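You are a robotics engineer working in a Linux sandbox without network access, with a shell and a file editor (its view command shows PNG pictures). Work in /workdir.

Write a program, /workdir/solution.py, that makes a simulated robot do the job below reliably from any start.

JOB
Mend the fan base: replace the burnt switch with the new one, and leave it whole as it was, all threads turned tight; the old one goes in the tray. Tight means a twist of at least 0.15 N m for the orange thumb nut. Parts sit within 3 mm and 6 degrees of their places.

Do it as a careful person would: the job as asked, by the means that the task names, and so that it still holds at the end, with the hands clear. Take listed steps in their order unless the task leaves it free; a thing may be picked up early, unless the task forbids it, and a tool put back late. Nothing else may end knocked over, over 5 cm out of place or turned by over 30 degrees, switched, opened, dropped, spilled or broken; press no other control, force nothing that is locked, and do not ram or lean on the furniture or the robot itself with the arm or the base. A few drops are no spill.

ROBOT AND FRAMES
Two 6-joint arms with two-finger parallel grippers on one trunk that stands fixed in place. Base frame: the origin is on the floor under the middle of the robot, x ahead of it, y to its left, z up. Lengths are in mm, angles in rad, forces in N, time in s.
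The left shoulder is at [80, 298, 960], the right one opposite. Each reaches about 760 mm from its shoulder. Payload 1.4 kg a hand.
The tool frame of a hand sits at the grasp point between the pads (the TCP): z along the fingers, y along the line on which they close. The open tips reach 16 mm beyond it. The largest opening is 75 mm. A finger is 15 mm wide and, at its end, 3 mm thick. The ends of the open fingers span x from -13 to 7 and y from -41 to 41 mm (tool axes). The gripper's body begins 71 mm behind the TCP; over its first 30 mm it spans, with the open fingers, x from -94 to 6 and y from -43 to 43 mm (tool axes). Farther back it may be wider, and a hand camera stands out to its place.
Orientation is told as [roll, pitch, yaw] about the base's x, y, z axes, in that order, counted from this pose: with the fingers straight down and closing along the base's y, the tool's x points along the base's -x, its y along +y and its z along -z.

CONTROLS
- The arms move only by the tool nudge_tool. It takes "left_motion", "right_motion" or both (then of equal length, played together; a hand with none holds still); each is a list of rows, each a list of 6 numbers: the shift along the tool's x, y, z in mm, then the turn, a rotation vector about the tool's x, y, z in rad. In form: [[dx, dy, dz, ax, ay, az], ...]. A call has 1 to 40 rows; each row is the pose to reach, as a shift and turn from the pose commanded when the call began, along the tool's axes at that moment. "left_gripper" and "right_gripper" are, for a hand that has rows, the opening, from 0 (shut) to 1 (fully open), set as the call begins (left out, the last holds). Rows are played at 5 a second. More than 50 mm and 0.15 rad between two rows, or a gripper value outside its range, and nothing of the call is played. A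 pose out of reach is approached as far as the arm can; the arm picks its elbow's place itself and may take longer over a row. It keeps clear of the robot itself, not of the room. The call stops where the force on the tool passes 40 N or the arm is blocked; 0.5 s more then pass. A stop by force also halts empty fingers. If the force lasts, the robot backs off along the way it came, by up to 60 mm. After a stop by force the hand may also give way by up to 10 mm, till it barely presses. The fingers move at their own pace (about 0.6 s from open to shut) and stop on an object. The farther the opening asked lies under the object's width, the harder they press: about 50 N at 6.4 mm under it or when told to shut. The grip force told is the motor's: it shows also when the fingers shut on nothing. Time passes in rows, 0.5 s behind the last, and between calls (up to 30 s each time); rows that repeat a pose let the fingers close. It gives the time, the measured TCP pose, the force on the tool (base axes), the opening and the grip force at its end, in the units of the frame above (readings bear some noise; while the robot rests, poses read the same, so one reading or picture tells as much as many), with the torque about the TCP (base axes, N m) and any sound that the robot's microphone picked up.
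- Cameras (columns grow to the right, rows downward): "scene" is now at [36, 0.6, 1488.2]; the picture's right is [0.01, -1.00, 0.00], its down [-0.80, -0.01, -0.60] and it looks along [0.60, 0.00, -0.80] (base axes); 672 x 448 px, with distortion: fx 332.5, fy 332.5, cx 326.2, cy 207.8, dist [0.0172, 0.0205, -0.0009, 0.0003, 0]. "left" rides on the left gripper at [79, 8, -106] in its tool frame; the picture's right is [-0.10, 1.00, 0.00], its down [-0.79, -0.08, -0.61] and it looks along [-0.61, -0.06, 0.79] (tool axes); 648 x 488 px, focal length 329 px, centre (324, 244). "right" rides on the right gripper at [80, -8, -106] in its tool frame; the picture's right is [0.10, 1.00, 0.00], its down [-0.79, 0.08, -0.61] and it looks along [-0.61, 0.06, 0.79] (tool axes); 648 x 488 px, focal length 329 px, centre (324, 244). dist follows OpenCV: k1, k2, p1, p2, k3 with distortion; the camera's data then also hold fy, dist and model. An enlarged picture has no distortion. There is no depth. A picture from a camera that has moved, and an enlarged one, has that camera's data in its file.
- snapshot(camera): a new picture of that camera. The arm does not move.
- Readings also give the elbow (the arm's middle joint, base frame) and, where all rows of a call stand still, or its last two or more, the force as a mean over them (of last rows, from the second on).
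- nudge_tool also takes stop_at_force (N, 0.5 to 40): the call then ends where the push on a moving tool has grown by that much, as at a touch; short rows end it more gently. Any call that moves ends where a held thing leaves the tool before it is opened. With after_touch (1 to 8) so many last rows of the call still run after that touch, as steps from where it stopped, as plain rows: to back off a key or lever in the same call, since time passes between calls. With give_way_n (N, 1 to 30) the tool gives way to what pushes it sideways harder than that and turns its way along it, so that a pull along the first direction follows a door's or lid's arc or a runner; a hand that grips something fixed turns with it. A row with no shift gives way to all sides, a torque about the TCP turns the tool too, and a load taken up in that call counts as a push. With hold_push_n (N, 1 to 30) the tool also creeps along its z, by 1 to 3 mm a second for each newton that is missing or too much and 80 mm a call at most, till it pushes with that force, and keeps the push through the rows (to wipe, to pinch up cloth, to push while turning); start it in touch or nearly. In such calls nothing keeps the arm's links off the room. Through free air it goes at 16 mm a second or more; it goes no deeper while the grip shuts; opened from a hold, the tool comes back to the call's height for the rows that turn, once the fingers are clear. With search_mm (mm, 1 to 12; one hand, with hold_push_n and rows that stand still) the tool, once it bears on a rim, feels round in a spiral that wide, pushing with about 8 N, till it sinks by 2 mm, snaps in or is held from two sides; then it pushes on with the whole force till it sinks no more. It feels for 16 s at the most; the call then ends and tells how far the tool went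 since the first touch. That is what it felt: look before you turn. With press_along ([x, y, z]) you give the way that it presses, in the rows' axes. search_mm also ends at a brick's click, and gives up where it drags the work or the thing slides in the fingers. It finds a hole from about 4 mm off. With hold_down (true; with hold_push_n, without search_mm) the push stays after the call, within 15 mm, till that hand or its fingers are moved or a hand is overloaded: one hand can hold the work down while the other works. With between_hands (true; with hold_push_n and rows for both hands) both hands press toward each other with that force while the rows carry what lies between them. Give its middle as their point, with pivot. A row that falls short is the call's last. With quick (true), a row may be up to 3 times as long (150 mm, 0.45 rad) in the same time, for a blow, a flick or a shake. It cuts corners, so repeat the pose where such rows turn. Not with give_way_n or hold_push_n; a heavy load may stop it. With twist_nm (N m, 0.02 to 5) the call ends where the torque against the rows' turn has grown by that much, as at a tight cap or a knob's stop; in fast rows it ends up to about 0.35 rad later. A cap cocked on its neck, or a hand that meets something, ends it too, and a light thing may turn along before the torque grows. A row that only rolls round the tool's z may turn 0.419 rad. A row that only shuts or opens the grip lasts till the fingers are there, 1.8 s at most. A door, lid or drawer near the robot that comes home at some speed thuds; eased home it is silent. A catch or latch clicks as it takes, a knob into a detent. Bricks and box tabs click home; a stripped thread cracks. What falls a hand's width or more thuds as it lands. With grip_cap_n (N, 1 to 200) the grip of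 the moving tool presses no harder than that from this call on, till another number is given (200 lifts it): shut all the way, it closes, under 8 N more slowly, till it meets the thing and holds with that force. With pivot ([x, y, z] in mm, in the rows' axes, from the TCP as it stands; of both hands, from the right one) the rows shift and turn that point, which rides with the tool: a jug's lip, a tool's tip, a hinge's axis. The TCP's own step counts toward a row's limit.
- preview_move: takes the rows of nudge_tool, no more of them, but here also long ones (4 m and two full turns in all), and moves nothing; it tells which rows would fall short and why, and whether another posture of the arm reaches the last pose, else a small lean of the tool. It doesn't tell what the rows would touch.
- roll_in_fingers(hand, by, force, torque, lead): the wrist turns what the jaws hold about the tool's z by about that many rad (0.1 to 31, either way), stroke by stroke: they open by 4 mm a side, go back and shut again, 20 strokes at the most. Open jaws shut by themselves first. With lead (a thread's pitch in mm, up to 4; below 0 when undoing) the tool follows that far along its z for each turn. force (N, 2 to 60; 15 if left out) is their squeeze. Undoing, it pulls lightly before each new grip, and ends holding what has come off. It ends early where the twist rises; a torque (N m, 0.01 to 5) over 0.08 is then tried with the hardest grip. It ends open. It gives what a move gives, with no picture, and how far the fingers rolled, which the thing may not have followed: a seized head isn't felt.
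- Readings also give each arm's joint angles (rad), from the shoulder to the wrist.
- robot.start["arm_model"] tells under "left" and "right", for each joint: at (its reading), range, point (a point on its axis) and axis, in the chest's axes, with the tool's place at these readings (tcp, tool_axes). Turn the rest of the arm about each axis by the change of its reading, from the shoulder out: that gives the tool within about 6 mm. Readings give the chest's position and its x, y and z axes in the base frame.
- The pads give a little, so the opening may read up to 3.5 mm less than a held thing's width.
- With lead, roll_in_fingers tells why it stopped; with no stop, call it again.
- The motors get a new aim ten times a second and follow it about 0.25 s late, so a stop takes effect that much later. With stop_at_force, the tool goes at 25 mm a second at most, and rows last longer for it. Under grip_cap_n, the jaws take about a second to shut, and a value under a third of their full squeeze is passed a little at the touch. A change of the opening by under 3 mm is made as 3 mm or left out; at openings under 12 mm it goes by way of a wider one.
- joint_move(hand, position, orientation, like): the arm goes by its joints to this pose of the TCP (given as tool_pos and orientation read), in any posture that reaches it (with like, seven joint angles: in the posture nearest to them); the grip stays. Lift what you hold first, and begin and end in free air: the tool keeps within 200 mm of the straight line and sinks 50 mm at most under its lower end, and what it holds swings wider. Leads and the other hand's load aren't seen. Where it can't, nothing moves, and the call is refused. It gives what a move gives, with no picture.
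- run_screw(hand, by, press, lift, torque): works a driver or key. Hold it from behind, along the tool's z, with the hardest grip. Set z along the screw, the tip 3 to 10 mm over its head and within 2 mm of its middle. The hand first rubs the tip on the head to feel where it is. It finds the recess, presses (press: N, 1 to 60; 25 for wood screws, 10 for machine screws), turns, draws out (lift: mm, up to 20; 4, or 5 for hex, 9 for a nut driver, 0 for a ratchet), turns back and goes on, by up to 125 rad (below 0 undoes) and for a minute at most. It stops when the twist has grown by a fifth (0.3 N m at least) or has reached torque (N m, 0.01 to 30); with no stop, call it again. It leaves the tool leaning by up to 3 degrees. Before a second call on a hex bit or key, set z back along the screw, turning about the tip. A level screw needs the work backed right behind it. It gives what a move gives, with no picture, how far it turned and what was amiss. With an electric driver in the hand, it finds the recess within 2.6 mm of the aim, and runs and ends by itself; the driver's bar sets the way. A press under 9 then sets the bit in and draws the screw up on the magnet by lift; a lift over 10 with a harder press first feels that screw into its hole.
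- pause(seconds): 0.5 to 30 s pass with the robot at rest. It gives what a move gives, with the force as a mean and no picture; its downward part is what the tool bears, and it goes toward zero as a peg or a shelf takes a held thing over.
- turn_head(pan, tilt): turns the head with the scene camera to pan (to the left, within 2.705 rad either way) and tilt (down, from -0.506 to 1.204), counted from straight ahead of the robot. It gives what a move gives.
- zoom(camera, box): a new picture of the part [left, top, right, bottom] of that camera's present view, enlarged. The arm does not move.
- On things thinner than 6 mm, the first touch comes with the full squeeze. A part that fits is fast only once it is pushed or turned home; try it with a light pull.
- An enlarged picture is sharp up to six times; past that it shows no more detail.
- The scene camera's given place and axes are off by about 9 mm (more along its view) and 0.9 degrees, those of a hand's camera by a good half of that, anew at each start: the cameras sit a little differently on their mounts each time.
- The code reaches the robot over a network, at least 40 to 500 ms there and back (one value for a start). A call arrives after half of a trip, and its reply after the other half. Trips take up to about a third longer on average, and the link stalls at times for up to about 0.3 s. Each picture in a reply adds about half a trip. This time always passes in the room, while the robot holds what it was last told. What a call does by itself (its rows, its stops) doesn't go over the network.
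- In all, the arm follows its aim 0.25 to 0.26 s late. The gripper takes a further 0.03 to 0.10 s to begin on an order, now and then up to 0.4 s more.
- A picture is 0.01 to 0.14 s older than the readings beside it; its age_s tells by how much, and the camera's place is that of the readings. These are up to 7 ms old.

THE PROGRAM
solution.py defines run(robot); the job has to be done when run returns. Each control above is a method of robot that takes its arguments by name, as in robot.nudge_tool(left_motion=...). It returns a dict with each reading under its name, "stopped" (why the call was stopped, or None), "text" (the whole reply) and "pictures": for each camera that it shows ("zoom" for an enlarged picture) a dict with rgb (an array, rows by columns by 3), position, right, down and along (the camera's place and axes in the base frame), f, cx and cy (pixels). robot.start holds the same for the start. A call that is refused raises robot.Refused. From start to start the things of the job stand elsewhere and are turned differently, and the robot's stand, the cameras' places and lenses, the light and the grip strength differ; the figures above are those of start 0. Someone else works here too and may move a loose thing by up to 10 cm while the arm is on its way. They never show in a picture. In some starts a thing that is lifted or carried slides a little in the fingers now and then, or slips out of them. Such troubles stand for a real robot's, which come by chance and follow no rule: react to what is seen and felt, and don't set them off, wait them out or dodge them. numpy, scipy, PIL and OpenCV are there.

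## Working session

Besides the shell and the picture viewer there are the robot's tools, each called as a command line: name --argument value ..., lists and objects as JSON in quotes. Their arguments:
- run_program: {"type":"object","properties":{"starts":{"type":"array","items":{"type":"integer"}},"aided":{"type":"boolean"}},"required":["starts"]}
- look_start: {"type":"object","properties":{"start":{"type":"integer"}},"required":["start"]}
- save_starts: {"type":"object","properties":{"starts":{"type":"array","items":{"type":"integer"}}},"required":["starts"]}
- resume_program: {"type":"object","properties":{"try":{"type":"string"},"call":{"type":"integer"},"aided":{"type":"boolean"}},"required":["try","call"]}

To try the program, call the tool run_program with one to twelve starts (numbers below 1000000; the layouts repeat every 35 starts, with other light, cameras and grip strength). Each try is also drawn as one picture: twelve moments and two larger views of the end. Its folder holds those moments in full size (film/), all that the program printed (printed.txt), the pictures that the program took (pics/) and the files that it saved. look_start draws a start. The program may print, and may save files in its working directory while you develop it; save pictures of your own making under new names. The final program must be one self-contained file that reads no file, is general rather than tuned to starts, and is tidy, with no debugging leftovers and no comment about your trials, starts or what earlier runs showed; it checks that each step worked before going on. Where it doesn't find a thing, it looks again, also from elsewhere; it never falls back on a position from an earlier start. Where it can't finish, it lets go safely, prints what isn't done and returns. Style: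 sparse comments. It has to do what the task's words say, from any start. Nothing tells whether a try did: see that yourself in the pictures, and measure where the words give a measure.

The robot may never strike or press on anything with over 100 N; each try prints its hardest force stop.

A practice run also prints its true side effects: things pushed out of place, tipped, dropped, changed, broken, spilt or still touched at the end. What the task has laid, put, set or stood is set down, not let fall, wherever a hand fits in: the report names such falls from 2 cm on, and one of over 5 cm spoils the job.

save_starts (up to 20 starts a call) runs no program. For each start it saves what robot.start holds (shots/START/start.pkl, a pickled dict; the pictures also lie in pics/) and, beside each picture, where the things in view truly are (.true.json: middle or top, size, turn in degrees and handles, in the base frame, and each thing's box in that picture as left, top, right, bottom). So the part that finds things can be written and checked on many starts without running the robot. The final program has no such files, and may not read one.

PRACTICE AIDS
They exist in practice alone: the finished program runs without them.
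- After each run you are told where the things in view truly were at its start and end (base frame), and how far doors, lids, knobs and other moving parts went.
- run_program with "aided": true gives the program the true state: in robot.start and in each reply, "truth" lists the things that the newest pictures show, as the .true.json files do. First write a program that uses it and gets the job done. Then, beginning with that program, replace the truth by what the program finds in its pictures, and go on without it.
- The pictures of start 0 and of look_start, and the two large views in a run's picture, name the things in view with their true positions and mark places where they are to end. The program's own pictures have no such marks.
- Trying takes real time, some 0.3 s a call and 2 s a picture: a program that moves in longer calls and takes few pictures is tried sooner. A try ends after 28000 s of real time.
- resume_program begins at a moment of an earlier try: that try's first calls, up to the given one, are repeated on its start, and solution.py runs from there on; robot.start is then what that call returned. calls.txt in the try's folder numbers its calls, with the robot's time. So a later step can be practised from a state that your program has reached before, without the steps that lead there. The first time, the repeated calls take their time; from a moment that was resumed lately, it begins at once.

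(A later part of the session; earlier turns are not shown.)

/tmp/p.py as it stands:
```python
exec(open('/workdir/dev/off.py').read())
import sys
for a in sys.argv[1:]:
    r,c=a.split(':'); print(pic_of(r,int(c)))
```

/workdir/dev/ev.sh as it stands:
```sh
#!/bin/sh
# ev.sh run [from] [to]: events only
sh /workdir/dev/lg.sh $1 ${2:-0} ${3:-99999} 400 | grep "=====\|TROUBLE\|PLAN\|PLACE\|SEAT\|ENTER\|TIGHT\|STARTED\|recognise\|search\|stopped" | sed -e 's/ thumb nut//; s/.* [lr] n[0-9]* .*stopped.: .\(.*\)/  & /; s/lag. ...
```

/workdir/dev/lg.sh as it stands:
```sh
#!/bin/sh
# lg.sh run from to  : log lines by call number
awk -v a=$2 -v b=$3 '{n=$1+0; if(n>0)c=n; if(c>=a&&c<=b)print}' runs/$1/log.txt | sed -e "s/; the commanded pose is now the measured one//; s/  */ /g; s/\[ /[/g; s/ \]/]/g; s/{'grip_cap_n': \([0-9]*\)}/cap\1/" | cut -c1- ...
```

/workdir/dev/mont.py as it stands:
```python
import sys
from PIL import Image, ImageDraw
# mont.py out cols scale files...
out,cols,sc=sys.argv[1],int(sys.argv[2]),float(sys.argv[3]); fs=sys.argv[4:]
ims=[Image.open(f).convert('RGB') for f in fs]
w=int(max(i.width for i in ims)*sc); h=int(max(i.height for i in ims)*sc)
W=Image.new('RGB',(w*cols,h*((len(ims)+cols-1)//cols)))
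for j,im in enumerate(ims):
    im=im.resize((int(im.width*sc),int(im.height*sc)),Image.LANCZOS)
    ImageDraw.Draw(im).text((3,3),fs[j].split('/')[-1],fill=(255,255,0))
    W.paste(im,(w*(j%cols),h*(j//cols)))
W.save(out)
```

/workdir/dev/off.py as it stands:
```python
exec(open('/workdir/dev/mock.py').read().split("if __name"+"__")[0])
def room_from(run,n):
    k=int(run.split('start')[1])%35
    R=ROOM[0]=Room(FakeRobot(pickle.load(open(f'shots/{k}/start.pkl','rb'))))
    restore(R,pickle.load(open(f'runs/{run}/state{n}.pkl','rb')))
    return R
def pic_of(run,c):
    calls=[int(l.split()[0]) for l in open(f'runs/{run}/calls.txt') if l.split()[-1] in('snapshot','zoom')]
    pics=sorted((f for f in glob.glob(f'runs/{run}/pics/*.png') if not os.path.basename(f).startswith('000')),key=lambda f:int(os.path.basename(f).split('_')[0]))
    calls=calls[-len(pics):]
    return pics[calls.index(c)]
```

run_program --starts '[40,42,36,38,39,43,44,45,46,47,48,49]' --aided true

```text
start 40: the program ran to its end; ended at 1575 s after 872 calls; force stops 0; side effects: pressed on door wall with the arm or base; picture: runs/033_start40/film.png
truly, at the start (base frame, mm): black base cover middle [410.0, -127.0, 838.0], turned -135.0 degrees; new switch middle [193.0, -272.0, 748.0], turned -147.0 degrees; orange thumb nut middle [419.0, -40.0, 828.0], turned -135.0 degrees; orange thumb nut middle [402.0, -215.0, 828.0], turned -135.0 degrees; scrap top [258.0, -323.0, 744.0], turned -128.0 degrees; tray middle [258.0, -323.0, 754.0], turned -128.0 degrees; switch block middle [163.0, -219.0, 745.0], turned -135.0 degrees; leaflet middle [589.0, -303.0, 873.0], turned -128.0 degrees
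truly, at the end (base frame, mm): black base cover middle [410.0, -129.0, 838.0], turned -135.0 degrees; orange thumb nut middle [419.0, -40.0, 828.0], turned -116.0 degrees; orange thumb nut middle [402.0, -215.0, 828.0], turned 53.0 degrees; burnt switch middle [261.0, -323.0, 755.0], turned -113.0 degrees; scrap top [258.0, -323.0, 744.0], turned -128.0 degrees; tray middle [258.0, -323.0, 754.0], turned -128.0 degrees; switch block middle [163.0, -219.0, 745.0], turned -135.0 degrees; leaflet middle [589.0, -303.0, 873.0], turned -128.0 degrees
the right arm: out of reach
the right arm: out of reach
the right arm: stopped in row 1 (right hand): the arm was blocked (forearm on something outside); the commanded pose is now the measured one
done 871 troubles [298, 324, 332, 340, 352, 359]

start 42: the program ran to its end; ended at 1445 s after 519 calls; force stops 0; side effects: none; picture: runs/033_start42/film.png
truly, at the start (base frame, mm): black base cover middle [480.0, 150.0, 838.0], turned -90.0 degrees; new switch middle [597.0, 115.0, 748.0], turned 90.0 degrees; orange thumb nut middle [424.0, 218.0, 828.0], turned -90.0 degrees; orange thumb nut middle [536.0, 82.0, 828.0], turned -90.0 degrees; scrap top [477.0, -85.0, 744.0], turned -106.0 degrees; switch block middle [370.0, -90.0, 745.0], turned -90.0 degrees; tray middle [477.0, -85.0, 754.0], turned -106.0 degrees
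truly, at the end (base frame, mm): battery carrier middle [374.0, 612.0, 747.0], turned 104.0 degrees; slim battery middle [374.0, 612.0, 769.0], turned 104.0 degrees; black base cover middle [419.0, 452.0, 762.0], turned 104.0 degrees; burnt switch middle [477.0, -88.0, 755.0], turned -17.0 degrees; scrap top [477.0, -85.0, 744.0], turned -106.0 degrees; leaflet middle [780.0, 98.0, 873.0], turned -74.0 degrees; tray middle [477.0, -85.0, 754.0], turned -106.0 degrees; switch block middle [370.0, -90.0, 745.0], turned -90.0 degrees; bulb housing middle [460.0, -698.0, 781.0], turned -65.0 degrees; bulb housing middle [460.0, -780.0, 781.0], turned -105.0 degrees; housing board middle [460.0, -780.0, 751.0], turned -90.0 degrees
failed 6 519 Trouble(Trouble('the new switch is not to be seen from the hand')) [308, 330, 355, 373, 391, 407, 426, 444, 460, 477, 495, 513]

start 36: the program ran to its end; ended at 1867 s after 911 calls; force stops 0; side effects: none; picture: runs/033_start36/film.png
truly, at the start (base frame, mm): black base cover middle [480.0, 150.0, 838.0], turned -90.0 degrees; new switch middle [337.0, 51.0, 748.0], turned 20.0 degrees; orange thumb nut middle [424.0, 218.0, 828.0], turned -90.0 degrees; orange thumb nut middle [536.0, 82.0, 828.0], turned -90.0 degrees; scrap top [478.0, -82.0, 744.0], turned 70.0 degrees; switch block middle [370.0, -90.0, 745.0], turned -90.0 degrees; tray middle [478.0, -82.0, 754.0], turned 70.0 degrees
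truly, at the end (base frame, mm): black base cover middle [479.0, 149.0, 838.0], turned -90.0 degrees; orange thumb nut middle [424.0, 218.0, 828.0], turned 171.0 degrees; orange thumb nut middle [536.0, 82.0, 828.0], turned -79.0 degrees; burnt switch middle [477.0, -82.0, 755.0], turned -20.0 degrees; scrap top [478.0, -82.0, 744.0], turned 70.0 degrees; bulb housing middle [460.0, -698.0, 781.0], turned -65.0 degrees; bulb housing middle [460.0, -780.0, 781.0], turned -105.0 degrees; housing board middle [460.0, -780.0, 751.0], turned -90.0 degrees
done 911 troubles [69]

start 38: the program ran to its end; ended at 2258 s after 1138 calls; force stops 2, the hardest at 44 N; side effects: none; picture: runs/033_start38/film.png
truly, at the start (base frame, mm): black base cover middle [480.0, 200.0, 838.0], turned -90.0 degrees; new switch middle [398.0, 57.0, 752.0], turned 0.0 degrees; orange thumb nut middle [424.0, 268.0, 828.0], turned -90.0 degrees; orange thumb nut middle [536.0, 132.0, 828.0], turned -90.0 degrees; scrap top [510.0, -36.0, 744.0], turned 153.0 degrees; switch block middle [370.0, -40.0, 745.0], turned -90.0 degrees; tray middle [510.0, -36.0, 754.0], turned 153.0 degrees
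truly, at the end (base frame, mm): black base cover middle [481.0, 199.0, 838.0], turned -90.0 degrees; orange thumb nut middle [424.0, 268.0, 828.0], turned -126.0 degrees; orange thumb nut middle [536.0, 132.0, 828.0], turned -107.0 degrees; burnt switch middle [509.0, -38.0, 755.0], turned -27.0 degrees; scrap top [510.0, -36.0, 744.0], turned 153.0 degrees; bulb housing middle [460.0, -648.0, 781.0], turned -65.0 degrees; bulb housing middle [460.0, -730.0, 781.0], turned -105.0 degrees; housing board middle [460.0, -730.0, 751.0], turned -90.0 degrees
the right arm: stopped in row 1 (right hand): the force on the tool passed its limit at 40 N (the readings are from after the stop); the commanded pose is now the measured one
done 1138 troubles [705, 764, 782, 801, 987, 1000]

start 39: the program ran to its end; ended at 1516 s after 843 calls; force stops 0; side effects: none; picture: runs/033_start39/film.png
truly, at the start (base frame, mm): black base cover middle [380.0, 150.0, 838.0], turned -90.0 degrees; new switch middle [375.0, -29.0, 748.0], turned 51.0 degrees; orange thumb nut middle [324.0, 218.0, 828.0], turned -90.0 degrees; orange thumb nut middle [436.0, 82.0, 828.0], turned -90.0 degrees; scrap top [470.0, -150.0, 744.0], turned -90.0 degrees; switch block middle [270.0, -90.0, 745.0], turned -90.0 degrees; tray middle [470.0, -150.0, 754.0], turned -90.0 degrees; leaflet middle [617.0, 256.0, 873.0], turned -81.0 degrees
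truly, at the end (base frame, mm): black base cover middle [381.0, 150.0, 838.0], turned -90.0 degrees; orange thumb nut middle [324.0, 218.0, 828.0], turned -80.0 degrees; orange thumb nut middle [436.0, 82.0, 828.0], turned -16.0 degrees; burnt switch middle [474.0, -149.0, 755.0], turned 180.0 degrees; scrap top [470.0, -150.0, 744.0], turned -90.0 degrees; bulb housing middle [360.0, -698.0, 781.0], turned -65.0 degrees; bulb housing middle [360.0, -780.0, 781.0], turned -105.0 degrees; housing board middle [360.0, -780.0, 751.0], turned -90.0 degrees
done 843 troubles []

start 43: the program ran to its end; ended at 2433 s after 1132 calls; force stops 0; side effects: none; picture: runs/033_start43/film.png
truly, at the start (base frame, mm): black base cover middle [530.0, 150.0, 838.0], turned -90.0 degrees; new switch middle [336.0, 164.0, 748.0], turned 180.0 degrees; orange thumb nut middle [474.0, 218.0, 828.0], turned -90.0 degrees; orange thumb nut middle [586.0, 82.0, 828.0], turned -90.0 degrees; scrap top [606.0, -67.0, 744.0], turned -54.0 degrees; switch block middle [420.0, -90.0, 745.0], turned -90.0 degrees; tray middle [606.0, -67.0, 754.0], turned -54.0 degrees
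truly, at the end (base frame, mm): black base cover middle [530.0, 150.0, 838.0], turned -89.0 degrees; orange thumb nut middle [474.0, 218.0, 828.0], turned -97.0 degrees; orange thumb nut middle [586.0, 82.0, 828.0], turned -126.0 degrees; burnt switch middle [606.0, -70.0, 755.0], turned -24.0 degrees; scrap top [608.0, -68.0, 744.0], turned -54.0 degrees; bulb housing middle [510.0, -698.0, 781.0], turned -65.0 degrees; bulb housing middle [510.0, -780.0, 781.0], turned -105.0 degrees
done 1132 troubles [847]

start 44: the program ran to its end; ended at 1499 s after 887 calls; force stops 0; side effects: none; picture: runs/033_start44/film.png
truly, at the start (base frame, mm): black base cover middle [480.0, 200.0, 838.0], turned -90.0 degrees; new switch middle [339.0, 192.0, 748.0], turned 132.0 degrees; orange thumb nut middle [424.0, 268.0, 828.0], turned -90.0 degrees; orange thumb nut middle [536.0, 132.0, 828.0], turned -90.0 degrees; scrap top [570.0, -100.0, 744.0], turned -90.0 degrees; tray middle [570.0, -100.0, 754.0], turned -90.0 degrees; switch block middle [370.0, -40.0, 745.0], turned -90.0 degrees
truly, at the end (base frame, mm): black base cover middle [480.0, 199.0, 838.0], turned -90.0 degrees; orange thumb nut middle [424.0, 268.0, 828.0], turned 121.0 degrees; orange thumb nut middle [536.0, 132.0, 828.0], turned -156.0 degrees; burnt switch middle [572.0, -101.0, 755.0], turned -30.0 degrees; scrap top [571.0, -101.0, 744.0], turned -90.0 degrees; bulb housing middle [460.0, -648.0, 781.0], turned -65.0 degrees; bulb housing middle [460.0, -730.0, 781.0], turned -105.0 degrees; housing board middle [460.0, -730.0, 751.0], turned -90.0 degrees; bulb housing middle [460.0, -812.0, 781.0], turned -50.0 degrees
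done 887 troubles []

start 45: the program ran to its end; ended at 2444 s after 1692 calls; force stops 1, the hardest at 44 N; side effects: none; picture: runs/033_start45/film.png
truly, at the start (base frame, mm): black base cover middle [530.0, 100.0, 838.0], turned -90.0 degrees; new switch middle [340.0, 9.0, 748.0], turned 88.0 degrees; orange thumb nut middle [474.0, 168.0, 828.0], turned -90.0 degrees; orange thumb nut middle [586.0, 32.0, 828.0], turned -90.0 degrees; scrap top [539.0, -139.0, 744.0], turned -134.0 degrees; switch block middle [420.0, -140.0, 745.0], turned -90.0 degrees; tray middle [539.0, -139.0, 754.0], turned -134.0 degrees
truly, at the end (base frame, mm): black base cover middle [530.0, 100.0, 838.0], turned -90.0 degrees; orange thumb nut middle [474.0, 168.0, 828.0], turned -81.0 degrees; orange thumb nut middle [586.0, 32.0, 828.0], turned -39.0 degrees; burnt switch middle [548.0, -136.0, 754.0], turned 46.0 degrees; scrap top [539.0, -139.0, 744.0], turned -134.0 degrees; bulb housing middle [510.0, -748.0, 781.0], turned -65.0 degrees
done 1692 troubles [376, 407, 1275, 1302, 1338, 1348]

start 46: the program ran to its end; ended at 1884 s after 897 calls; force stops 0; side effects: none; picture: runs/033_start46/film.png
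truly, at the start (base frame, mm): black base cover middle [445.0, -163.0, 838.0], turned -135.0 degrees; new switch middle [225.0, -146.0, 748.0], turned -124.0 degrees; orange thumb nut middle [454.0, -75.0, 828.0], turned -135.0 degrees; orange thumb nut middle [437.0, -250.0, 828.0], turned -135.0 degrees; scrap top [315.0, -333.0, 744.0], turned -86.0 degrees; tray middle [315.0, -333.0, 754.0], turned -86.0 degrees; switch block middle [198.0, -255.0, 745.0], turned -135.0 degrees; leaflet middle [676.0, -411.0, 873.0], turned -134.0 degrees
truly, at the end (base frame, mm): battery carrier middle [446.0, -163.0, 807.0], turned -135.0 degrees; slim battery middle [446.0, -163.0, 829.0], turned -135.0 degrees; black base cover middle [446.0, -162.0, 838.0], turned -135.0 degrees; new switch middle [438.0, -170.0, 784.0], turned -135.0 degrees; orange thumb nut middle [454.0, -75.0, 828.0], turned -69.0 degrees; orange thumb nut middle [437.0, -250.0, 828.0], turned 54.0 degrees; burnt switch middle [315.0, -333.0, 755.0], turned 94.0 degrees; scrap top [315.0, -333.0, 744.0], turned -86.0 degrees; tray middle [315.0, -333.0, 754.0], turned -86.0 degrees; switch block middle [198.0, -255.0, 745.0], turned -135.0 degrees
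done 897 troubles []

start 47: the program ran to its end; ended at 1579 s after 926 calls; force stops 0; side effects: none; picture: runs/033_start47/film.png
truly, at the start (base frame, mm): black base cover middle [480.0, 200.0, 838.0], turned -90.0 degrees; new switch middle [459.0, -181.0, 748.0], turned 168.0 degrees; orange thumb nut middle [424.0, 268.0, 828.0], turned -90.0 degrees; orange thumb nut middle [536.0, 132.0, 828.0], turned -90.0 degrees; scrap top [519.0, -33.0, 744.0], turned 18.0 degrees; switch block middle [370.0, -40.0, 745.0], turned -90.0 degrees; tray middle [519.0, -33.0, 754.0], turned 18.0 degrees
truly, at the end (base frame, mm): black base cover middle [479.0, 199.0, 838.0], turned -90.0 degrees; orange thumb nut middle [424.0, 268.0, 828.0], turned -139.0 degrees; orange thumb nut middle [536.0, 132.0, 828.0], turned -18.0 degrees; burnt switch middle [518.0, -34.0, 755.0], turned -42.0 degrees; scrap top [519.0, -33.0, 744.0], turned 18.0 degrees; bulb housing middle [460.0, -648.0, 781.0], turned -65.0 degrees; bulb housing middle [460.0, -730.0, 781.0], turned -105.0 degrees; housing board middle [460.0, -730.0, 751.0], turned -90.0 degrees
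done 926 troubles []

start 48: the program ran to its end; ended at 1895 s after 1183 calls; force stops 0; side effects: none; picture: runs/033_start48/film.png
truly, at the start (base frame, mm): black base cover middle [530.0, 150.0, 838.0], turned -90.0 degrees; new switch middle [371.0, -264.0, 748.0], turned -132.0 degrees; orange thumb nut middle [474.0, 218.0, 828.0], turned -90.0 degrees; orange thumb nut middle [586.0, 82.0, 828.0], turned -90.0 degrees; scrap top [527.0, -108.0, 744.0], turned -74.0 degrees; switch block middle [420.0, -90.0, 745.0], turned -90.0 degrees; tray middle [527.0, -108.0, 754.0], turned -74.0 degrees
truly, at the end (base frame, mm): black base cover middle [530.0, 150.0, 838.0], turned -89.0 degrees; orange thumb nut middle [474.0, 218.0, 828.0], turned -110.0 degrees; orange thumb nut middle [586.0, 82.0, 828.0], turned -60.0 degrees; burnt switch middle [526.0, -111.0, 755.0], turned -44.0 degrees; scrap top [528.0, -109.0, 744.0], turned -74.0 degrees; bulb housing middle [510.0, -698.0, 781.0], turned -65.0 degrees
done 1183 troubles []

start 49: the program ran to its end; ended at 1893 s after 1018 calls; force stops 0; side effects: none; picture: runs/033_start49/film.png
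truly, at the start (base frame, mm): black base cover middle [530.0, 150.0, 838.0], turned -90.0 degrees; new switch middle [373.0, 180.0, 748.0], turned 17.0 degrees; orange thumb nut middle [474.0, 218.0, 828.0], turned -90.0 degrees; orange thumb nut middle [586.0, 82.0, 828.0], turned -90.0 degrees; scrap top [611.0, -53.0, 744.0], turned -17.0 degrees; switch block middle [420.0, -90.0, 745.0], turned -90.0 degrees; tray middle [611.0, -53.0, 754.0], turned -17.0 degrees
truly, at the end (base frame, mm): black base cover middle [529.0, 150.0, 838.0], turned -90.0 degrees; orange thumb nut middle [474.0, 218.0, 828.0], turned -43.0 degrees; orange thumb nut middle [586.0, 82.0, 828.0], turned 147.0 degrees; burnt switch middle [615.0, -55.0, 755.0], turned -17.0 degrees; scrap top [614.0, -54.0, 744.0], turned -17.0 degrees; bulb housing middle [510.0, -698.0, 781.0], turned -65.0 degrees; bulb housing middle [510.0, -780.0, 781.0], turned -105.0 degrees
done 1018 troubles [849]
```

```bash
cd /workdir; sh dev/lg.sh 033_start40 283 362 260 | grep -v likeness | cut -c1-330 | awk 'NR<75'
```

```text
 283 sight tray 0.88 72 change [0.2 1.4 0.9] [-0.07 0.26 -0.06]
 284 591 r n3 [29.7 -245.9 52.2] lag [-1.6 -2.7 1.1] [-0.4 0.4 -0.7] F [0.2 0.7 1.2] M [-0.04 0. -0.03] w 15.1 
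 285 592 r n1 [28.6 -244.5 48.9] lag [-2.6 -2.7 0.8] [-0.4 0.5 -0.2] F [-0.7 -1.3 0.4] M [-0.04 0.01 -0.02] w 15.1 
 286 593 r n1 [29.6 -242.9 45.] lag [-1.7 -2.8 0.6] [-0.5 0.4 -0.1] F [-0.6 -1.3 0.8] M [-0.03 0.03 0.03] w 15.1 
 287 594 r n1 [29.5 -242.2 42.5] lag [-1. -2.5 1.1] [-0.4 0.4 -0.1] F [0.1 -0.4 0.8] M [-0.02 0.02 0.03] w 15.1 
 288 595 r n1 [29.8 -241.6 40.3] lag [-0.4 -2.3 0.9] [-0.4 0.3 0.] F [0.3 -0.8 1.6] M [-0.02 0.01 0.] w 15.1 
 289 595 r n1 [28.7 -243. 38.1] lag [-1.4 -2.4 0.7] [-0.4 0.4 -0.1] F [0.7 -0.2 1.2] M [-0.05 0. 0.05] w 15.1 
 290 596 r n1 [29. -241.9 36.9] lag [-0.5 -1.7 1.5] [-0.4 0.3 0.1] F [0. 0. 1.] M [-0.02 0.06 0.01] w 15.1 
 291 597 r n1 [29.1 -242.4 34.3] lag [-0.5 -1.7 0.9] [-0.4 0.3 0.] F [0.3 0.6 1.] M [-0.03 -0.02 0.02] w 15.1 
 292 598 r n1 [28.8 -242.9 33.2] lag [-0.9 -1.8 1.8] [-0.4 0.3 0.] F [0. 0.3 13.1] M [0.1 0.01 0.02] w 15.1 
 293 599 r n1 [29.5 -241.7 35.5] lag [0.5 -1.5 -1.3] [-0.4 -0.1 0.1] F [1. 0.2 -1.2] M [-0.02 -0.01 0.] w 15.1 
 294 600 r n2 g30 [28.8 -242.8 36.1] lag [-0.8 -1.8 -0.7] [-0.4 -0. -0.] F [1.6 -0. -1.] M [-0.04 0. 0.02] w 30.0 
 295 602 r n4 [28.3 -241.6 59.9] lag [-0.2 -0.7 -0.4] [-0. -0.1 0.5] F [1.2 -0.4 -0.5] M [0.01 -0.02 0.03] w 30.0 
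 296 sight fan base 1.0 28 change [0.5 -0.6 0.1] [0.03 -0.03 -0.22]
 297 sight burnt switch 0.79 104 change [-2.7 0. 0.8] [0.01 -0.18 0.24]
 297 LOCATED burnt switch [30.4 -239. 12.] tilt 0.5 yaw -68.6
CHECKPOINT 6 call 297
===== 6 fit the new switch
 297 PLAN new switch from [-45.5 -251. 8.2] tilt 90.0 yaw -101.9 right width 23.3 31.299999999999997 roll -8 lean -15 cost 19.48 stops
 298 612 r n24 g31 [-52.8 -247.9 125.1] lag [-4.1 -0.9 67.5] [0.3 1.1 0.5] F [-0.1 -1.8 0.1] M [0.06 0.07 0.02] w 30.0 {'right hand out of reach, approached as far as the arm can': "row 20 (row 20: the arm would meet the robot's body; short by 6.0 mm and 0.0 r
 298 REFUSED it found no way there; nothing moved
 298 TROUBLE the right arm: out of reach
 299 613 r n2 g40 [-52. -246. 123.9] lag [2. 0.8 -1.1] [-0.1 -0.7 -0.1] F [0.2 -0.6 0.6] M [0.02 0.06 0.01] w 40.1 
 300 614 r n1 [-51.1 -243.5 127.] lag [4.4 2. -2.9] [0.1 -1.1 -0.1] F [0.6 1.2 -0.6] M [0.02 -0.02 -0.01] w 40.1 
 301 615 r n1 [-51.5 -245. 129.6] lag [3.1 1.2 -3.3] [0.1 -1. -0.1] F [0.3 0.5 -1.1] M [0.03 -0.04 -0.04] w 40.1 
 302 616 r n1 [-51.4 -244.4 132.4] lag [3.5 1.5 -3.5] [0.1 -1. -0.2] F [0.7 -0.7 -0.8] M [0.06 0.04 0.] w 40.1 
 303 617 r n4 [-50.7 -241. 149.7] lag [2.9 2.1 -2.6] [0.3 -0.7 -0.1] F [0.9 -0.8 -0.4] M [0.05 0.01 0.01] w 40.1 
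 303 PLAN new switch from [-45.5 -251. 8.2] tilt 90.0 yaw -101.9 right width 23.3 31.299999999999997 roll -8 lean -15 cost 20.98 stops
 304 627 r n15 g31 [-48.7 -241.3 56.1] lag [4. 1.2 -1.2] [-0.1 -0.5 -0.6] F [-0.3 0.9 1.7] M [0. 0.03 -0.02] w 30.0 
 305 sight fan base 0.0 0 change [0. 0. 0.] [0. -0. -0.]
 306 SHELF 0.51 -9.0
 306 sight new switch 0.68 113 change [1.2 0.6 -0.5] [0.05 -0.07 -0.58]
 306 LOCATED new switch [-45.8 -251.6 8.2] tilt 90.0 yaw -101.4
 307 629 r n2 [-49.4 -243.3 43.3] lag [2.9 0.5 -1.1] [-0.2 -0.6 -1.] F [0.2 0.5 -0.8] M [0. 0.02 0.] w 30.0 
 308 629 r n1 [-49.6 -243.9 40.8] lag [4.3 0.6 -0.6] [-0.4 -1. -1.3] F [-0.2 -0.3 1.] M [0.02 -0.01 -0.04] w 30.0 
 309 630 r n1 [-50. -245.5 38.7] lag [4.4 -0.1 -0.2] [-0.3 -0.8 -1.] F [0.2 0. 1.2] M [0.02 0.01 -0.06] w 30.0 
 310 631 r n1 [-50.2 -246. 35.7] lag [4.4 -0.7 -0.] [-0.3 -0.8 -0.9] F [-0.3 -0.2 0.1] M [0.01 0.02 -0.02] w 30.0 
 311 sight fan base 0.0 0 change [0. 0. 0.] [-0. 0. -0.]
 312 SHELF 0.51 -7.1
 312 sight new switch 0.7 63 change [0.3 -1.1 -0.1] [0.17 0.1 0.06]
 312 LOCATED new switch [-46.5 -251.3 8.2] tilt 90.0 yaw -101.4
 313 633 r n2 [-50.6 -245.6 34.8] lag [4.7 -0.8 -0.9] [-0.2 -0.8 -0.5] F [0.3 -0.7 1.1] M [0.01 0.05 0.01] w 30.0 
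 314 634 r n1 [-51.1 -245.7 31.8] lag [4.7 -1.2 0.5] [-0.3 -0.7 -0.5] F [0.6 -0.6 1.6] M [0.01 0.02 -0.03] w 30.0 
 315 635 r n1 [-51.5 -245.3 27.4] lag [4.7 -1. 0.9] [-0.3 -0.7 -0.2] F [0. -0.7 1.3] M [0.04 0.03 0.01] w 30.0 
 316 636 r n1 [-51.5 -245.9 22.6] lag [4.4 -1.5 1.] [-0.3 -0.6 -0.3] F [1.1 0.3 4.5] M [0.1 0.03 0.] w 30.0 
 317 637 r n2 g0 [-52. -245.9 22.2] lag [4. -1.1 0.6] [-0.4 -0.4 -0.1] F [-0. -0.2 3.8] M [0.05 -0.01 -0.02] w 22.9 cap40 
 318 638 r n1 [-51.5 -243.5 24.1] lag [6.1 0.2 -2.4] [-0. -1. -0.] F [0.3 0.4 -0.8] M [0.06 -0.02 0.01] w 22.9 
 319 639 r n1 [-51.6 -243.9 27.1] lag [5.7 0. -2.4] [-0.1 -0.9 -0.] F [-0.2 0.1 -1.6] M [0.04 0. 0.04] w 22.9 
 320 640 r n1 [-51.7 -243.8 30.] lag [5.7 0.2 -2.5] [-0. -1. -0.] F [0.6 0.9 -0.8] M [0.04 0.04 0.03] w 22.9 
 321 641 r n6 [-51.7 -244.8 63.3] lag [5.1 -0.4 -3.2] [-0.2 -1. -0.] F [0.2 0.2 -1.4] M [0.03 -0.03 0.01] w 22.5 
 322 SHELF 0.42 -8.1
 322 measure new switch 0.47 57 change [-0.8 0.2 -1.] [-0.6 1.8 0.7] TRUE [-51.6 -255.3 49.] t94 err [-0.8 0.1 1.5]
 322 PLACE new switch [143.2 -227.3 8.7] tilt 89.9 yaw -34.1 False
 323 643 r n33 [-51.6 -243.2 74.7] lag [-146.4 131.9 20.5] [-3.7 -5. -71.] F [1.1 -0.8 -1.1] M [0.02 -0.02 0.03] w 22.5 {'right hand out of reach, approached as far as the arm can': "row 1 (row 1: the arm would meet the robot's body; short by 5.0 mm and 0.0 ra
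 324 TROUBLE the right arm: out of reach
 325 645 r n2 g0 [-52. -243.5 75.2] lag [-0.5 0.1 0.4] [-0.2 0.2 0.2] F [0.3 -0.1 0.8] M [0.02 0.06 -0.02] w 22.5 cap40 
 326 646 r n1 [-52.1 -242.5 77.6] lag [0.1 0.9 -2.1] [0.1 -0.1 0.3] F [0.1 0. -1.4] M [0.05 -0.05 0.04] w 22.5 
 327 646 r n1 [-51.8 -242.9 80.9] lag [0.1 0.4 -1.8] [0.1 -0.2 0.1] F [-0.2 -0.1 -1.7] M [0.01 -0.03 -0.02] w 22.5 
 328 647 r n1 [-51.1 -242.7 84.1] lag [0.7 0. -1.6] [0.2 -0.2 -0.1] F [-0.8 -0.2 -1.4] M [0. 0.02 0.] w 22.5 
 329 648 r n4 [-50.9 -242.3 86.] lag [0.5 0.2 -18.1] [-0. 0. -0.] F [-0.1 1.1 -0.6] M [0. -0.01 0.03] w 22.5 {'right hand out of reach, approached as far as the arm can': "row 1 (row 1: the arm would meet the robot's body; short by 4.0 mm and 0.0 rad)"}
 330 PLACE new switch [420.3 -335.7 7.9] tilt 90.0 yaw -56.7 False
 331 655 r n39 [-50.8 -241.8 91.1] lag [-265.9 403.8 36.] [2. -8.1 -40.2] F [0.1 0.1 -1.3] M [-0.03 -0.06 0.] w 22.5 {'right hand out of reach, approached as far as the arm can': "row 1 (row 1: the arm would meet the robot's body; short by 11.0 mm and 0.0 rad)
 332 TROUBLE the right arm: out of reach
 333 656 r n2 g0 [-50.8 -241.7 91.3] lag [0. 0. 0.2] [-0.1 0.1 0.] F [0.1 0.2 0.1] M [0.01 0.01 -0.03] w 22.5 cap40 
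 334 657 r n1 [-50.6 -240.8 94.8] lag [0.8 0.5 -1.3] [0.1 -0.1 -0.1] F [0.7 0.8 -2.] M [0.02 0. 0.02] w 22.5 
 335 658 r n1 [-49.8 -239.9 97.3] lag [2. 0.6 -1.8] [0.1 -0.1 -0.2] F [0.6 -0.7 -2.] M [0.01 -0.02 0.02] w 22.5 
 336 659 r n1 [-50.6 -240.9 100.3] lag [0.7 0.5 -1.8] [0. -0. -0.1] F [-0.2 0.7 -2.3] M [-0.01 -0.01 -0.01] w 22.5 
 337 660 r n4 [-50.7 -241.2 100.5] lag [-0.2 -0.1 -19.8] [-0. 0. -0.] F [-0.3 -0.1 -1.7] M [0. -0.02 -0.01] w 22.5 {'right hand out of reach, approached as far as the arm can': "row 1 (row 1: the arm would meet the robot's body; short by 6.0 mm and 0.0 rad)"}
 338 PLACE new switch [422.3 -336.2 7.9] tilt 90.0 yaw -71.7 False
 339 673 r n37 [373.5 -344. 50.9] lag [-38.3 23. 3.1] [5.7 6.2 -1.4] F [-3.8 1.9 2.] M [-0.15 0.05 0.01] w 22.5 {'stopped': 'stopped in row 36 (right hand): the arm was blocked (forearm on something outside)', 'the right forearm leant on something, up to 71 N'
 340 TROUBLE the right arm: stopped in row 36 (right hand): the arm was blocked (forearm on something outside)
 341 675 r n2 g0 [376.2 -344.3 52.9] lag [1.7 -2.1 2.2] [-0.6 -0.6 -0.2] F [0.2 -0.4 0.3] M [-0.02 0.02 0.01] w 22.5 cap40 {'hardest press of base, trunk or arm so far': '57 N', 'stops so far': 1}
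 342 676 r n1 [375.1 -344.8 55.3] lag [0.6 -1.7 -0.5] [-0.3 -0.3 -0.2] F [0.3 -1.6 0.2] M [-0.02 -0.01 -0.03] w 22.5 {'hardest press of base, trunk or arm so far': '57 N', 'stops so far': 1}
 343 677 r n1 [373.3 -344.9 56.1] lag [-0.8 -0.5 -2.8] [-0.2 -0. -0.1] F [1. -0.3 -1.7] M [-0.02 -0.01 0.02] w 22.5 {'hardest press of base, trunk or arm so far': '57 N', 'stops so far': 1}
```

```bash
cd /workdir; sh dev/ev.sh 033_start42 0 30 170;  sh dev/lg.sh 033_start42 300 356 170 | grep -v likeness | head -70
```

```text
===== 0 find the parts
 7 search leaflet 0.99 [303.6 -52.1 -0.6] tilt 0.0 yaw 15.3
 7 search tray 0.73 [-4.4 -234.7 -0.1] tilt 0.0 yaw 73.7
 15 recognise new switch 0.83 0.78 [113.5 -39.1 7.2] tilt 90.1 yaw 90.2 TRUE [117. -35. 8.] t90 err [1.1 2. -0.8]
===== 1 take off the near
 300 732 l n1 [-11.8 -233.2 33.3] lag [-1.8 -0. 2.1] [-0.2 -0.1 -0.3] F [-1.7 3.4 -0.4] M [-0.02 0.01 0.] w 15.4 
 301 734 l n2 g30 [-11.8 -233.4 33.8] lag [-1.8 -0.2 2.6] [-0.3 -0.1 -0.3] F [-0.3 0.3 0.] M [0. 0.03 0.] w 30.2 
 302 735 l n5 [-9.1 -234.6 53.9] lag [-0.7 0.4 -3.5] [-0. -0. -0.] F [-1.1 -0.2 -0.6] M [-0.04 0.01 -0.01] w 30.2 
 303 sight fan base 0.96 22 change [-1.7 -1.7 -1.1] [-0.1 0.1 -0.12]
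 304 sight burnt switch 0.68 82 change [-0. -0.1 -0.3] [0. -0.19 -0.02]
 304 LOCATED burnt switch [-6.4 -234.9 13.5] tilt 0.2 yaw -16.6
CHECKPOINT 6 call 304
===== 6 fit the new switch
 304 PLAN new switch from [113.2 -40.6 8.2] tilt 90.0 yaw 90.1 left width 34.0 48.0 roll -8 lean 20 cost 19.83 stops
 305 748 l n23 g48 [117.2 -31.3 58.9] lag [-3.5 1.4 1.3] [0.5 0.7 0.6] F [2.7 -0.6 -0.1] M [0.01 0. -0.01] w 48.2 
 306 sight fan base 0.86 107 change [-0.7 0. -0.5] [-0.09 -0.06 0.04]
 307 sight new switch 0.0 0 change [0. -0. 0.] [-0. 0. 0.]
 308 sight fan base 0.86 107 change [0.1 0. -0.] [-0.03 -0.06 -0.02]
 308 TROUBLE the new switch is not to be seen from the hand
 309 751 l n2 g58 [115.9 -31.1 54.2] lag [-4.1 1.5 -2.9] [0.5 0.7 0.6] F [4. -1.4 -0.3] M [0.02 0.05 -0.01] w 58.3 
 310 752 l n1 [117.9 -31.9 58.] lag [-2.1 0.8 -4.2] [0.3 0.3 0.5] F [-1. -0.2 -2.7] M [0.02 -0.03 0.] w 58.3 
 311 753 l n1 [119. -32.2 62.2] lag [-1. 0.5 -3.] [0.3 0. 0.6] F [2.2 -1. -1.4] M [-0.01 -0.05 0.03] w 58.3 
 312 755 l n4 [117.9 -31. 78.8] lag [-1.1 1.1 -3.4] [0. -0. 0.1] F [0.8 0. -1.9] M [-0.04 -0.01 -0.03] w 58.3 
 313 sight fan base 0.89 119 change [-0.3 -0.7 -0.5] [-0.02 -0.01 -0.11]
 314 764 l n38 [-232. 356.2 293.] lag [-2.8 1.5 0.8] [0.5 0.1 0.8] F [-1.4 -1.6 -1.5] M [0.01 0.01 0.02] w 58.3 
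 317 775 r n40 g75 [69.7 -138.5 125.5] lag [2.5 -0.6 2.6] [0.1 -0.8 -0.9] F [-3.8 -2. -0.3] M [-0.02 0. -0.07] w 74.9 
 318 sight fan base 0.77 344 change [-0.6 -1.7 -1.9] [-0.6 0.28 0.1]
 319 recognise new switch 0.57 0.19 
 320 783 r n12 g75 [32.8 -128.2 129.4] lag [-1.5 -1.3 -3.8] [-0.4 0.6 0.5] F [3.5 2.3 -0.1] M [-0.04 0.02 0.04] w 74.9 
 321 sight fan base 0.69 243 change [-1.5 1.3 -1.9] [0.11 0.28 0.2]
 322 794 r n39 [-230.3 -651.3 288.6] lag [-0.1 -0.8 -0.8] [-0.6 -0.2 -0.6] F [-1.3 1.2 -1.2] M [-0.03 -0.02 -0.04] w 74.9 
 323 800 l n29 g75 [86.1 121.1 133.1] lag [-1.3 2.1 1.7] [0.5 -0.2 0.6] F [-3.6 0. -0.3] M [0.01 -0.03 0.03] w 74.9 
 324 sight fan base 0.79 332 change [1.5 1.1 2.2] [-0.05 -0.19 0.36]
 325 805 l n13 g75 [9.3 141.5 128.4] lag [-3.6 0.2 -1.1] [-0.3 0.5 -0.4] F [3.5 0.2 -0.2] M [0. 0.02 -0.04] w 74.9 
 326 sight fan base 0.83 349 change [0. -1. -0.9] [-0.22 0.22 -0.23]
 327 812 l n26 [-228.4 355.5 294.4] lag [-0.8 0.6 0.7] [0. -0.3 -0.5] F [-1.3 -0.6 -0.5] M [0.02 0.04 -0.01] w 74.9 
 328 820 r n36 g75 [46.4 -220. 80.5] lag [2.1 -0.8 1.7] [0.2 -0.5 -0.5] F [-3.8 -1.7 0.2] M [-0.02 -0.04 0.] w 74.9 
 329 sight fan base 0.79 87 change [2.7 0. 2.4] [0.16 -0.39 -0.27]
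 330 recognise new switch 0.57 0.45 [90.2 -87.4 39.4] tilt 169.2 yaw -114.1 TRUE [117. -35. 8.] t90 err [-21.9 -50.8 25.8]
 330 TROUBLE no hand can take the new switch to its place
 331 831 r n2 g75 [49.3 -219.8 82.7] lag [2.3 -0.6 1.5] [0.2 -0.5 -0.5] F [-2.2 -1.2 -0.2] M [-0.01 -0.04 -0.04] w 74.9 
 332 832 r n1 [49.6 -219.1 86.] lag [2.6 0.1 -0.2] [0.2 -0.5 -0.5] F [-2.3 -1.6 -0.4] M [0.01 -0.09 0.] w 74.9 
 333 833 r n1 [48.6 -219.7 87.6] lag [1.6 -0.5 -1.6] [0.2 -0.2 -0.3] F [-2.3 -1.4 -1.2] M [0. -0.06 -0.01] w 74.9 
 334 835 r n1 [49.4 -219.5 91.2] lag [2.4 -0.3 -1.] [0.2 -0.3 -0.4] F [-0.4 -0.4 -1.5] M [0. -0.02 -0.01] w 74.9 
 335 837 r n4 [50.4 -219.4 107.6] lag [1. 0.1 -3.6] [-0. -0. -0.] F [0.5 0.3 -0.6] M [0.01 -0.03 -0.02] w 74.9 
 336 sight fan base 0.82 148 change [-0.9 0.2 -1.4] [-0.06 0.18 0.05]
 337 recognise new switch 0.5 0.39 
 338 850 r n36 [-228.7 -651.9 289.3] lag [0.6 -1.7 -0.] [-0.6 -0.2 -0.4] F [-0.8 0.2 -0.3] M [-0.03 -0.06 0.03] w 74.9 
 341 861 r n38 g75 [30.3 -149.3 148.1] lag [1.1 0.6 2.6] [0.3 -0.6 -0.5] F [-2.8 -2. -0.4] M [0. 0.02 -0.03] w 74.9 
 342 sight fan base 0.82 421 change [-0.7 0. 0.9] [-0.12 -0.07 0.05]
 343 recognise new switch 0.47 0.22 
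 344 874 r n38 [-230.1 -651.5 289.5] lag [0. -1.4 -0.6] [-0.3 0. -0.3] F [-1.1 1.4 -1.4] M [-0.05 -0.01 -0.01] w 74.9 
 345 882 l n36 g75 [42.4 -97.2 136.4] lag [-0.2 1.6 2.] [-0.1 -0.3 0.7] F [-3.2 1.4 -0.4] M [-0.03 -0.01 0.02] w 74.9 
 346 sight fan base 0.66 99 change [0.8 1.3 -0.6] [0.29 -0. 0.]
 347 891 l n36 [-231.1 357. 293.3] lag [-2.5 2. -0.2] [0.3 0.1 0.6] F [-1.6 -1.2 -1.5] M [0.02 -0.02 0.02] w 74.9 
 348 899 r n33 g75 [60. -260.7 207.6] lag [2.1 -1.2 2.] [-0.1 -0.5 -0.8] F [-2.5 -0.5 -0.5] M [-0.03 -0.01 -0.03] w 74.9 
 349 sight fan base 0.85 471 change [1.4 0.2 2.4] [0.09 -0.36 -0.2]
 350 recognise new switch 0.83 0.75 [112.9 -41.4 8.] tilt 90.0 yaw 89.6 TRUE [117. -35. 8.] t90 err [0.5 -0.3 -0.1]
 350 PLAN new switch from [112.8 -41.8 8.2] tilt 90.0 yaw 90.0 left width 34.0 48.0 roll -8 lean 20 cost 21.35 stops
 351 917 r n33 [-229.3 -650.5 290.8] lag [0.6 -0.5 -0.6] [-0.1 -0.7 0.3] F [-1.1 1.2 -0.9] M [-0.02 -0.03 0.] w 74.9 
 352 926 l n40 g48 [116.8 -31.7 59.9] lag [-3.6 2.3 2.2] [0.4 0.3 0.6] F [-4.2 0.5 0.7] M [0.01 0.05 0.02] w 48.2 
 353 sight fan base 0.87 111 change [-0.7 -0.8 1.1] [-0.03 -0.17 -0.08]
 354 sight new switch 0.0 0 change [0. -0. 0.] [0. 0. -0.]
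 355 sight fan base 0.88 112 change [-0.1 0. -0.] [-0.01 -0.04 -0.]
 355 TROUBLE the new switch is not to be seen from the hand
 356 929 l n2 g58 [117.8 -32.8 61.4] lag [-1.8 2. 2.5] [0.2 0. 0.7] F [-4.5 1.3 0.2] M [-0.01 0.01 0.] w 58.3 
```

```bash
cd /workdir; grep -n "^ *339 \|^ *351 \|^ *358 \|^ *323 " runs/033_start40/log.txt | cut -c1-900; sh dev/ev.sh 033_start40 340 470 170;  python dev/mont.py /tmp/m.jpg 3 0.8 runs/033_start42/ov/0306_sight.jpg runs/033_start42/ov/0330_rec.jpg runs/033_start42/ov/0349_sight.jpg runs/033_start40/pics/000_scene.png $(ls runs/033_start40/pics/*_scene.png | sed -n 4p) $(python /tmp/p.py 033_start42:307)
```

```text
380: 323 643 r n33  [ -51.6 -243.2   74.7] lag [-146.4  131.9   20.5] [ -3.7  -5.  -71. ] F [ 1.1 -0.8 -1.1] M [ 0.02 -0.02  0.03] w 22.5  {'right hand out of reach, approached as far as the arm can': "row 1 (row 1: the arm would meet the robot's body; short by 5.0 mm and 0.0 rad)"}
396: 339 673 r n37  [ 373.5 -344.    50.9] lag [-38.3  23.    3.1] [ 5.7  6.2 -1.4] F [-3.8  1.9  2. ] M [-0.15  0.05  0.01] w 22.5  {'stopped': 'stopped in row 36 (right hand): the arm was blocked (forearm on something outside); the commanded pose is now the measured one', 'the right forearm leant on something, up to 71 N': '', 'hardest press of base, trunk or arm so far': '57 N', 'stops so far': 1, 'stopped in row 36 (right hand)': 'the arm was blocked (forearm on something outside); the commanded pose is now the measured one'}
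410: 351 690 r n1  [ 389.  -323.5   48.8] lag [-13.7  40.9  10.9] [5.3 7.4 1.9] F [-0.8 -0.4 -1.4] M [0.07 0.01 0.  ] w 22.3  {'stopped': 'stopped in row 1 (right hand): the arm was blocked (forearm on something outside); the commanded pose is now the measured one', 'the right forearm leant on something, up to 52 N': '', 'hardest press of base, trunk or arm so far': '57 N', 'stops so far': 2, 'stopped in row 1 (right hand)': 'the arm was blocked (forearm on something outside); the commanded pose is now the measured one'}
418: 358 707 r n8  [ 364.2 -321.9   82.3] lag [-28.   48.   32.7] [ 9.3  9.1 12.9] F [ 0.7 -0.3 -0.4] M [-0.01  0.03  0.01] w 22.3  {'stopped': 'stopped in row 5 (right hand): the arm was blocked (forearm on something outside); the commanded pose is now the measured one', 'the right forearm leant on something, up to 482 N': '', 'hardest press of base, trunk or arm so far': '480 N', 'stops so far': 3, 'stopped in row 5 (right hand)': 'the arm was blocked (forearm on something outside); the commanded pose is now the measured one'}
 340 TROUBLE the right arm: stopped in row 36 (right hand): the arm was blocked (forearm on something outside)
 346 PLACE new switch [420.4 -335.8 9.2] tilt 89.9 yaw -69.1 False
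   351 690 r n1 [389. -323.5 48.8] ST 'stopped in row 1 (right hand): the arm was blocked (forearm on something outside)', 'the right forearm leant on something, up to 52
 352 TROUBLE the right arm: stopped in row 1 (right hand): the arm was blocked (forearm on something outside)
 357 PLACE new switch [422.3 -336.2 9.2] tilt 89.8 yaw -84.0 False
   358 707 r n8 [364.2 -321.9 82.3] ST 'stopped in row 5 (right hand): the arm was blocked (forearm on something outside)', 'the right forearm leant on something, up to 4
 359 TROUBLE the right arm: stopped in row 5 (right hand): the arm was blocked (forearm on something outside)
   361 714 r n1 [365.3 -319. 80.1] ST 'stopped in row 1 (right hand): the arm was blocked (forearm on something outside)', 'the right forearm leant on something, up to 51
 362 PLACE new switch [145.2 -226.7 9.2] tilt 89.8 yaw -54.0 False
 379 PLAN new switch from [145.7 -226.7 8.2] tilt 90.0 yaw -45.0 right width 34.0 48.0 roll 0 lean 45 cost 8.02 stops
 398 PLACE new switch [152.7 -281.5 7.1] tilt 7.5 yaw 165.9 False
 416 PLAN new switch from [154.1 -282. 7.1] tilt 0.0 yaw 166.3 right width 16.0 30.0 roll 0 lean 10 cost 0.17 
 436 PLACE new switch [0. -4. 39.] tilt 0.0 yaw -90.0 True
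 452 ENTER new switch [0.2 -3.3 39.1] tilt 0.2 yaw -90.0 0.06673504910520478
 461 SEAT new switch True 0.0
===== 7 put the battery back
 461 PLAN battery from [-174.3 32.1 3.] tilt 0.0 yaw 1.4 right width 30.6 52.6 roll 0 lean 0 cost 0.04 
```

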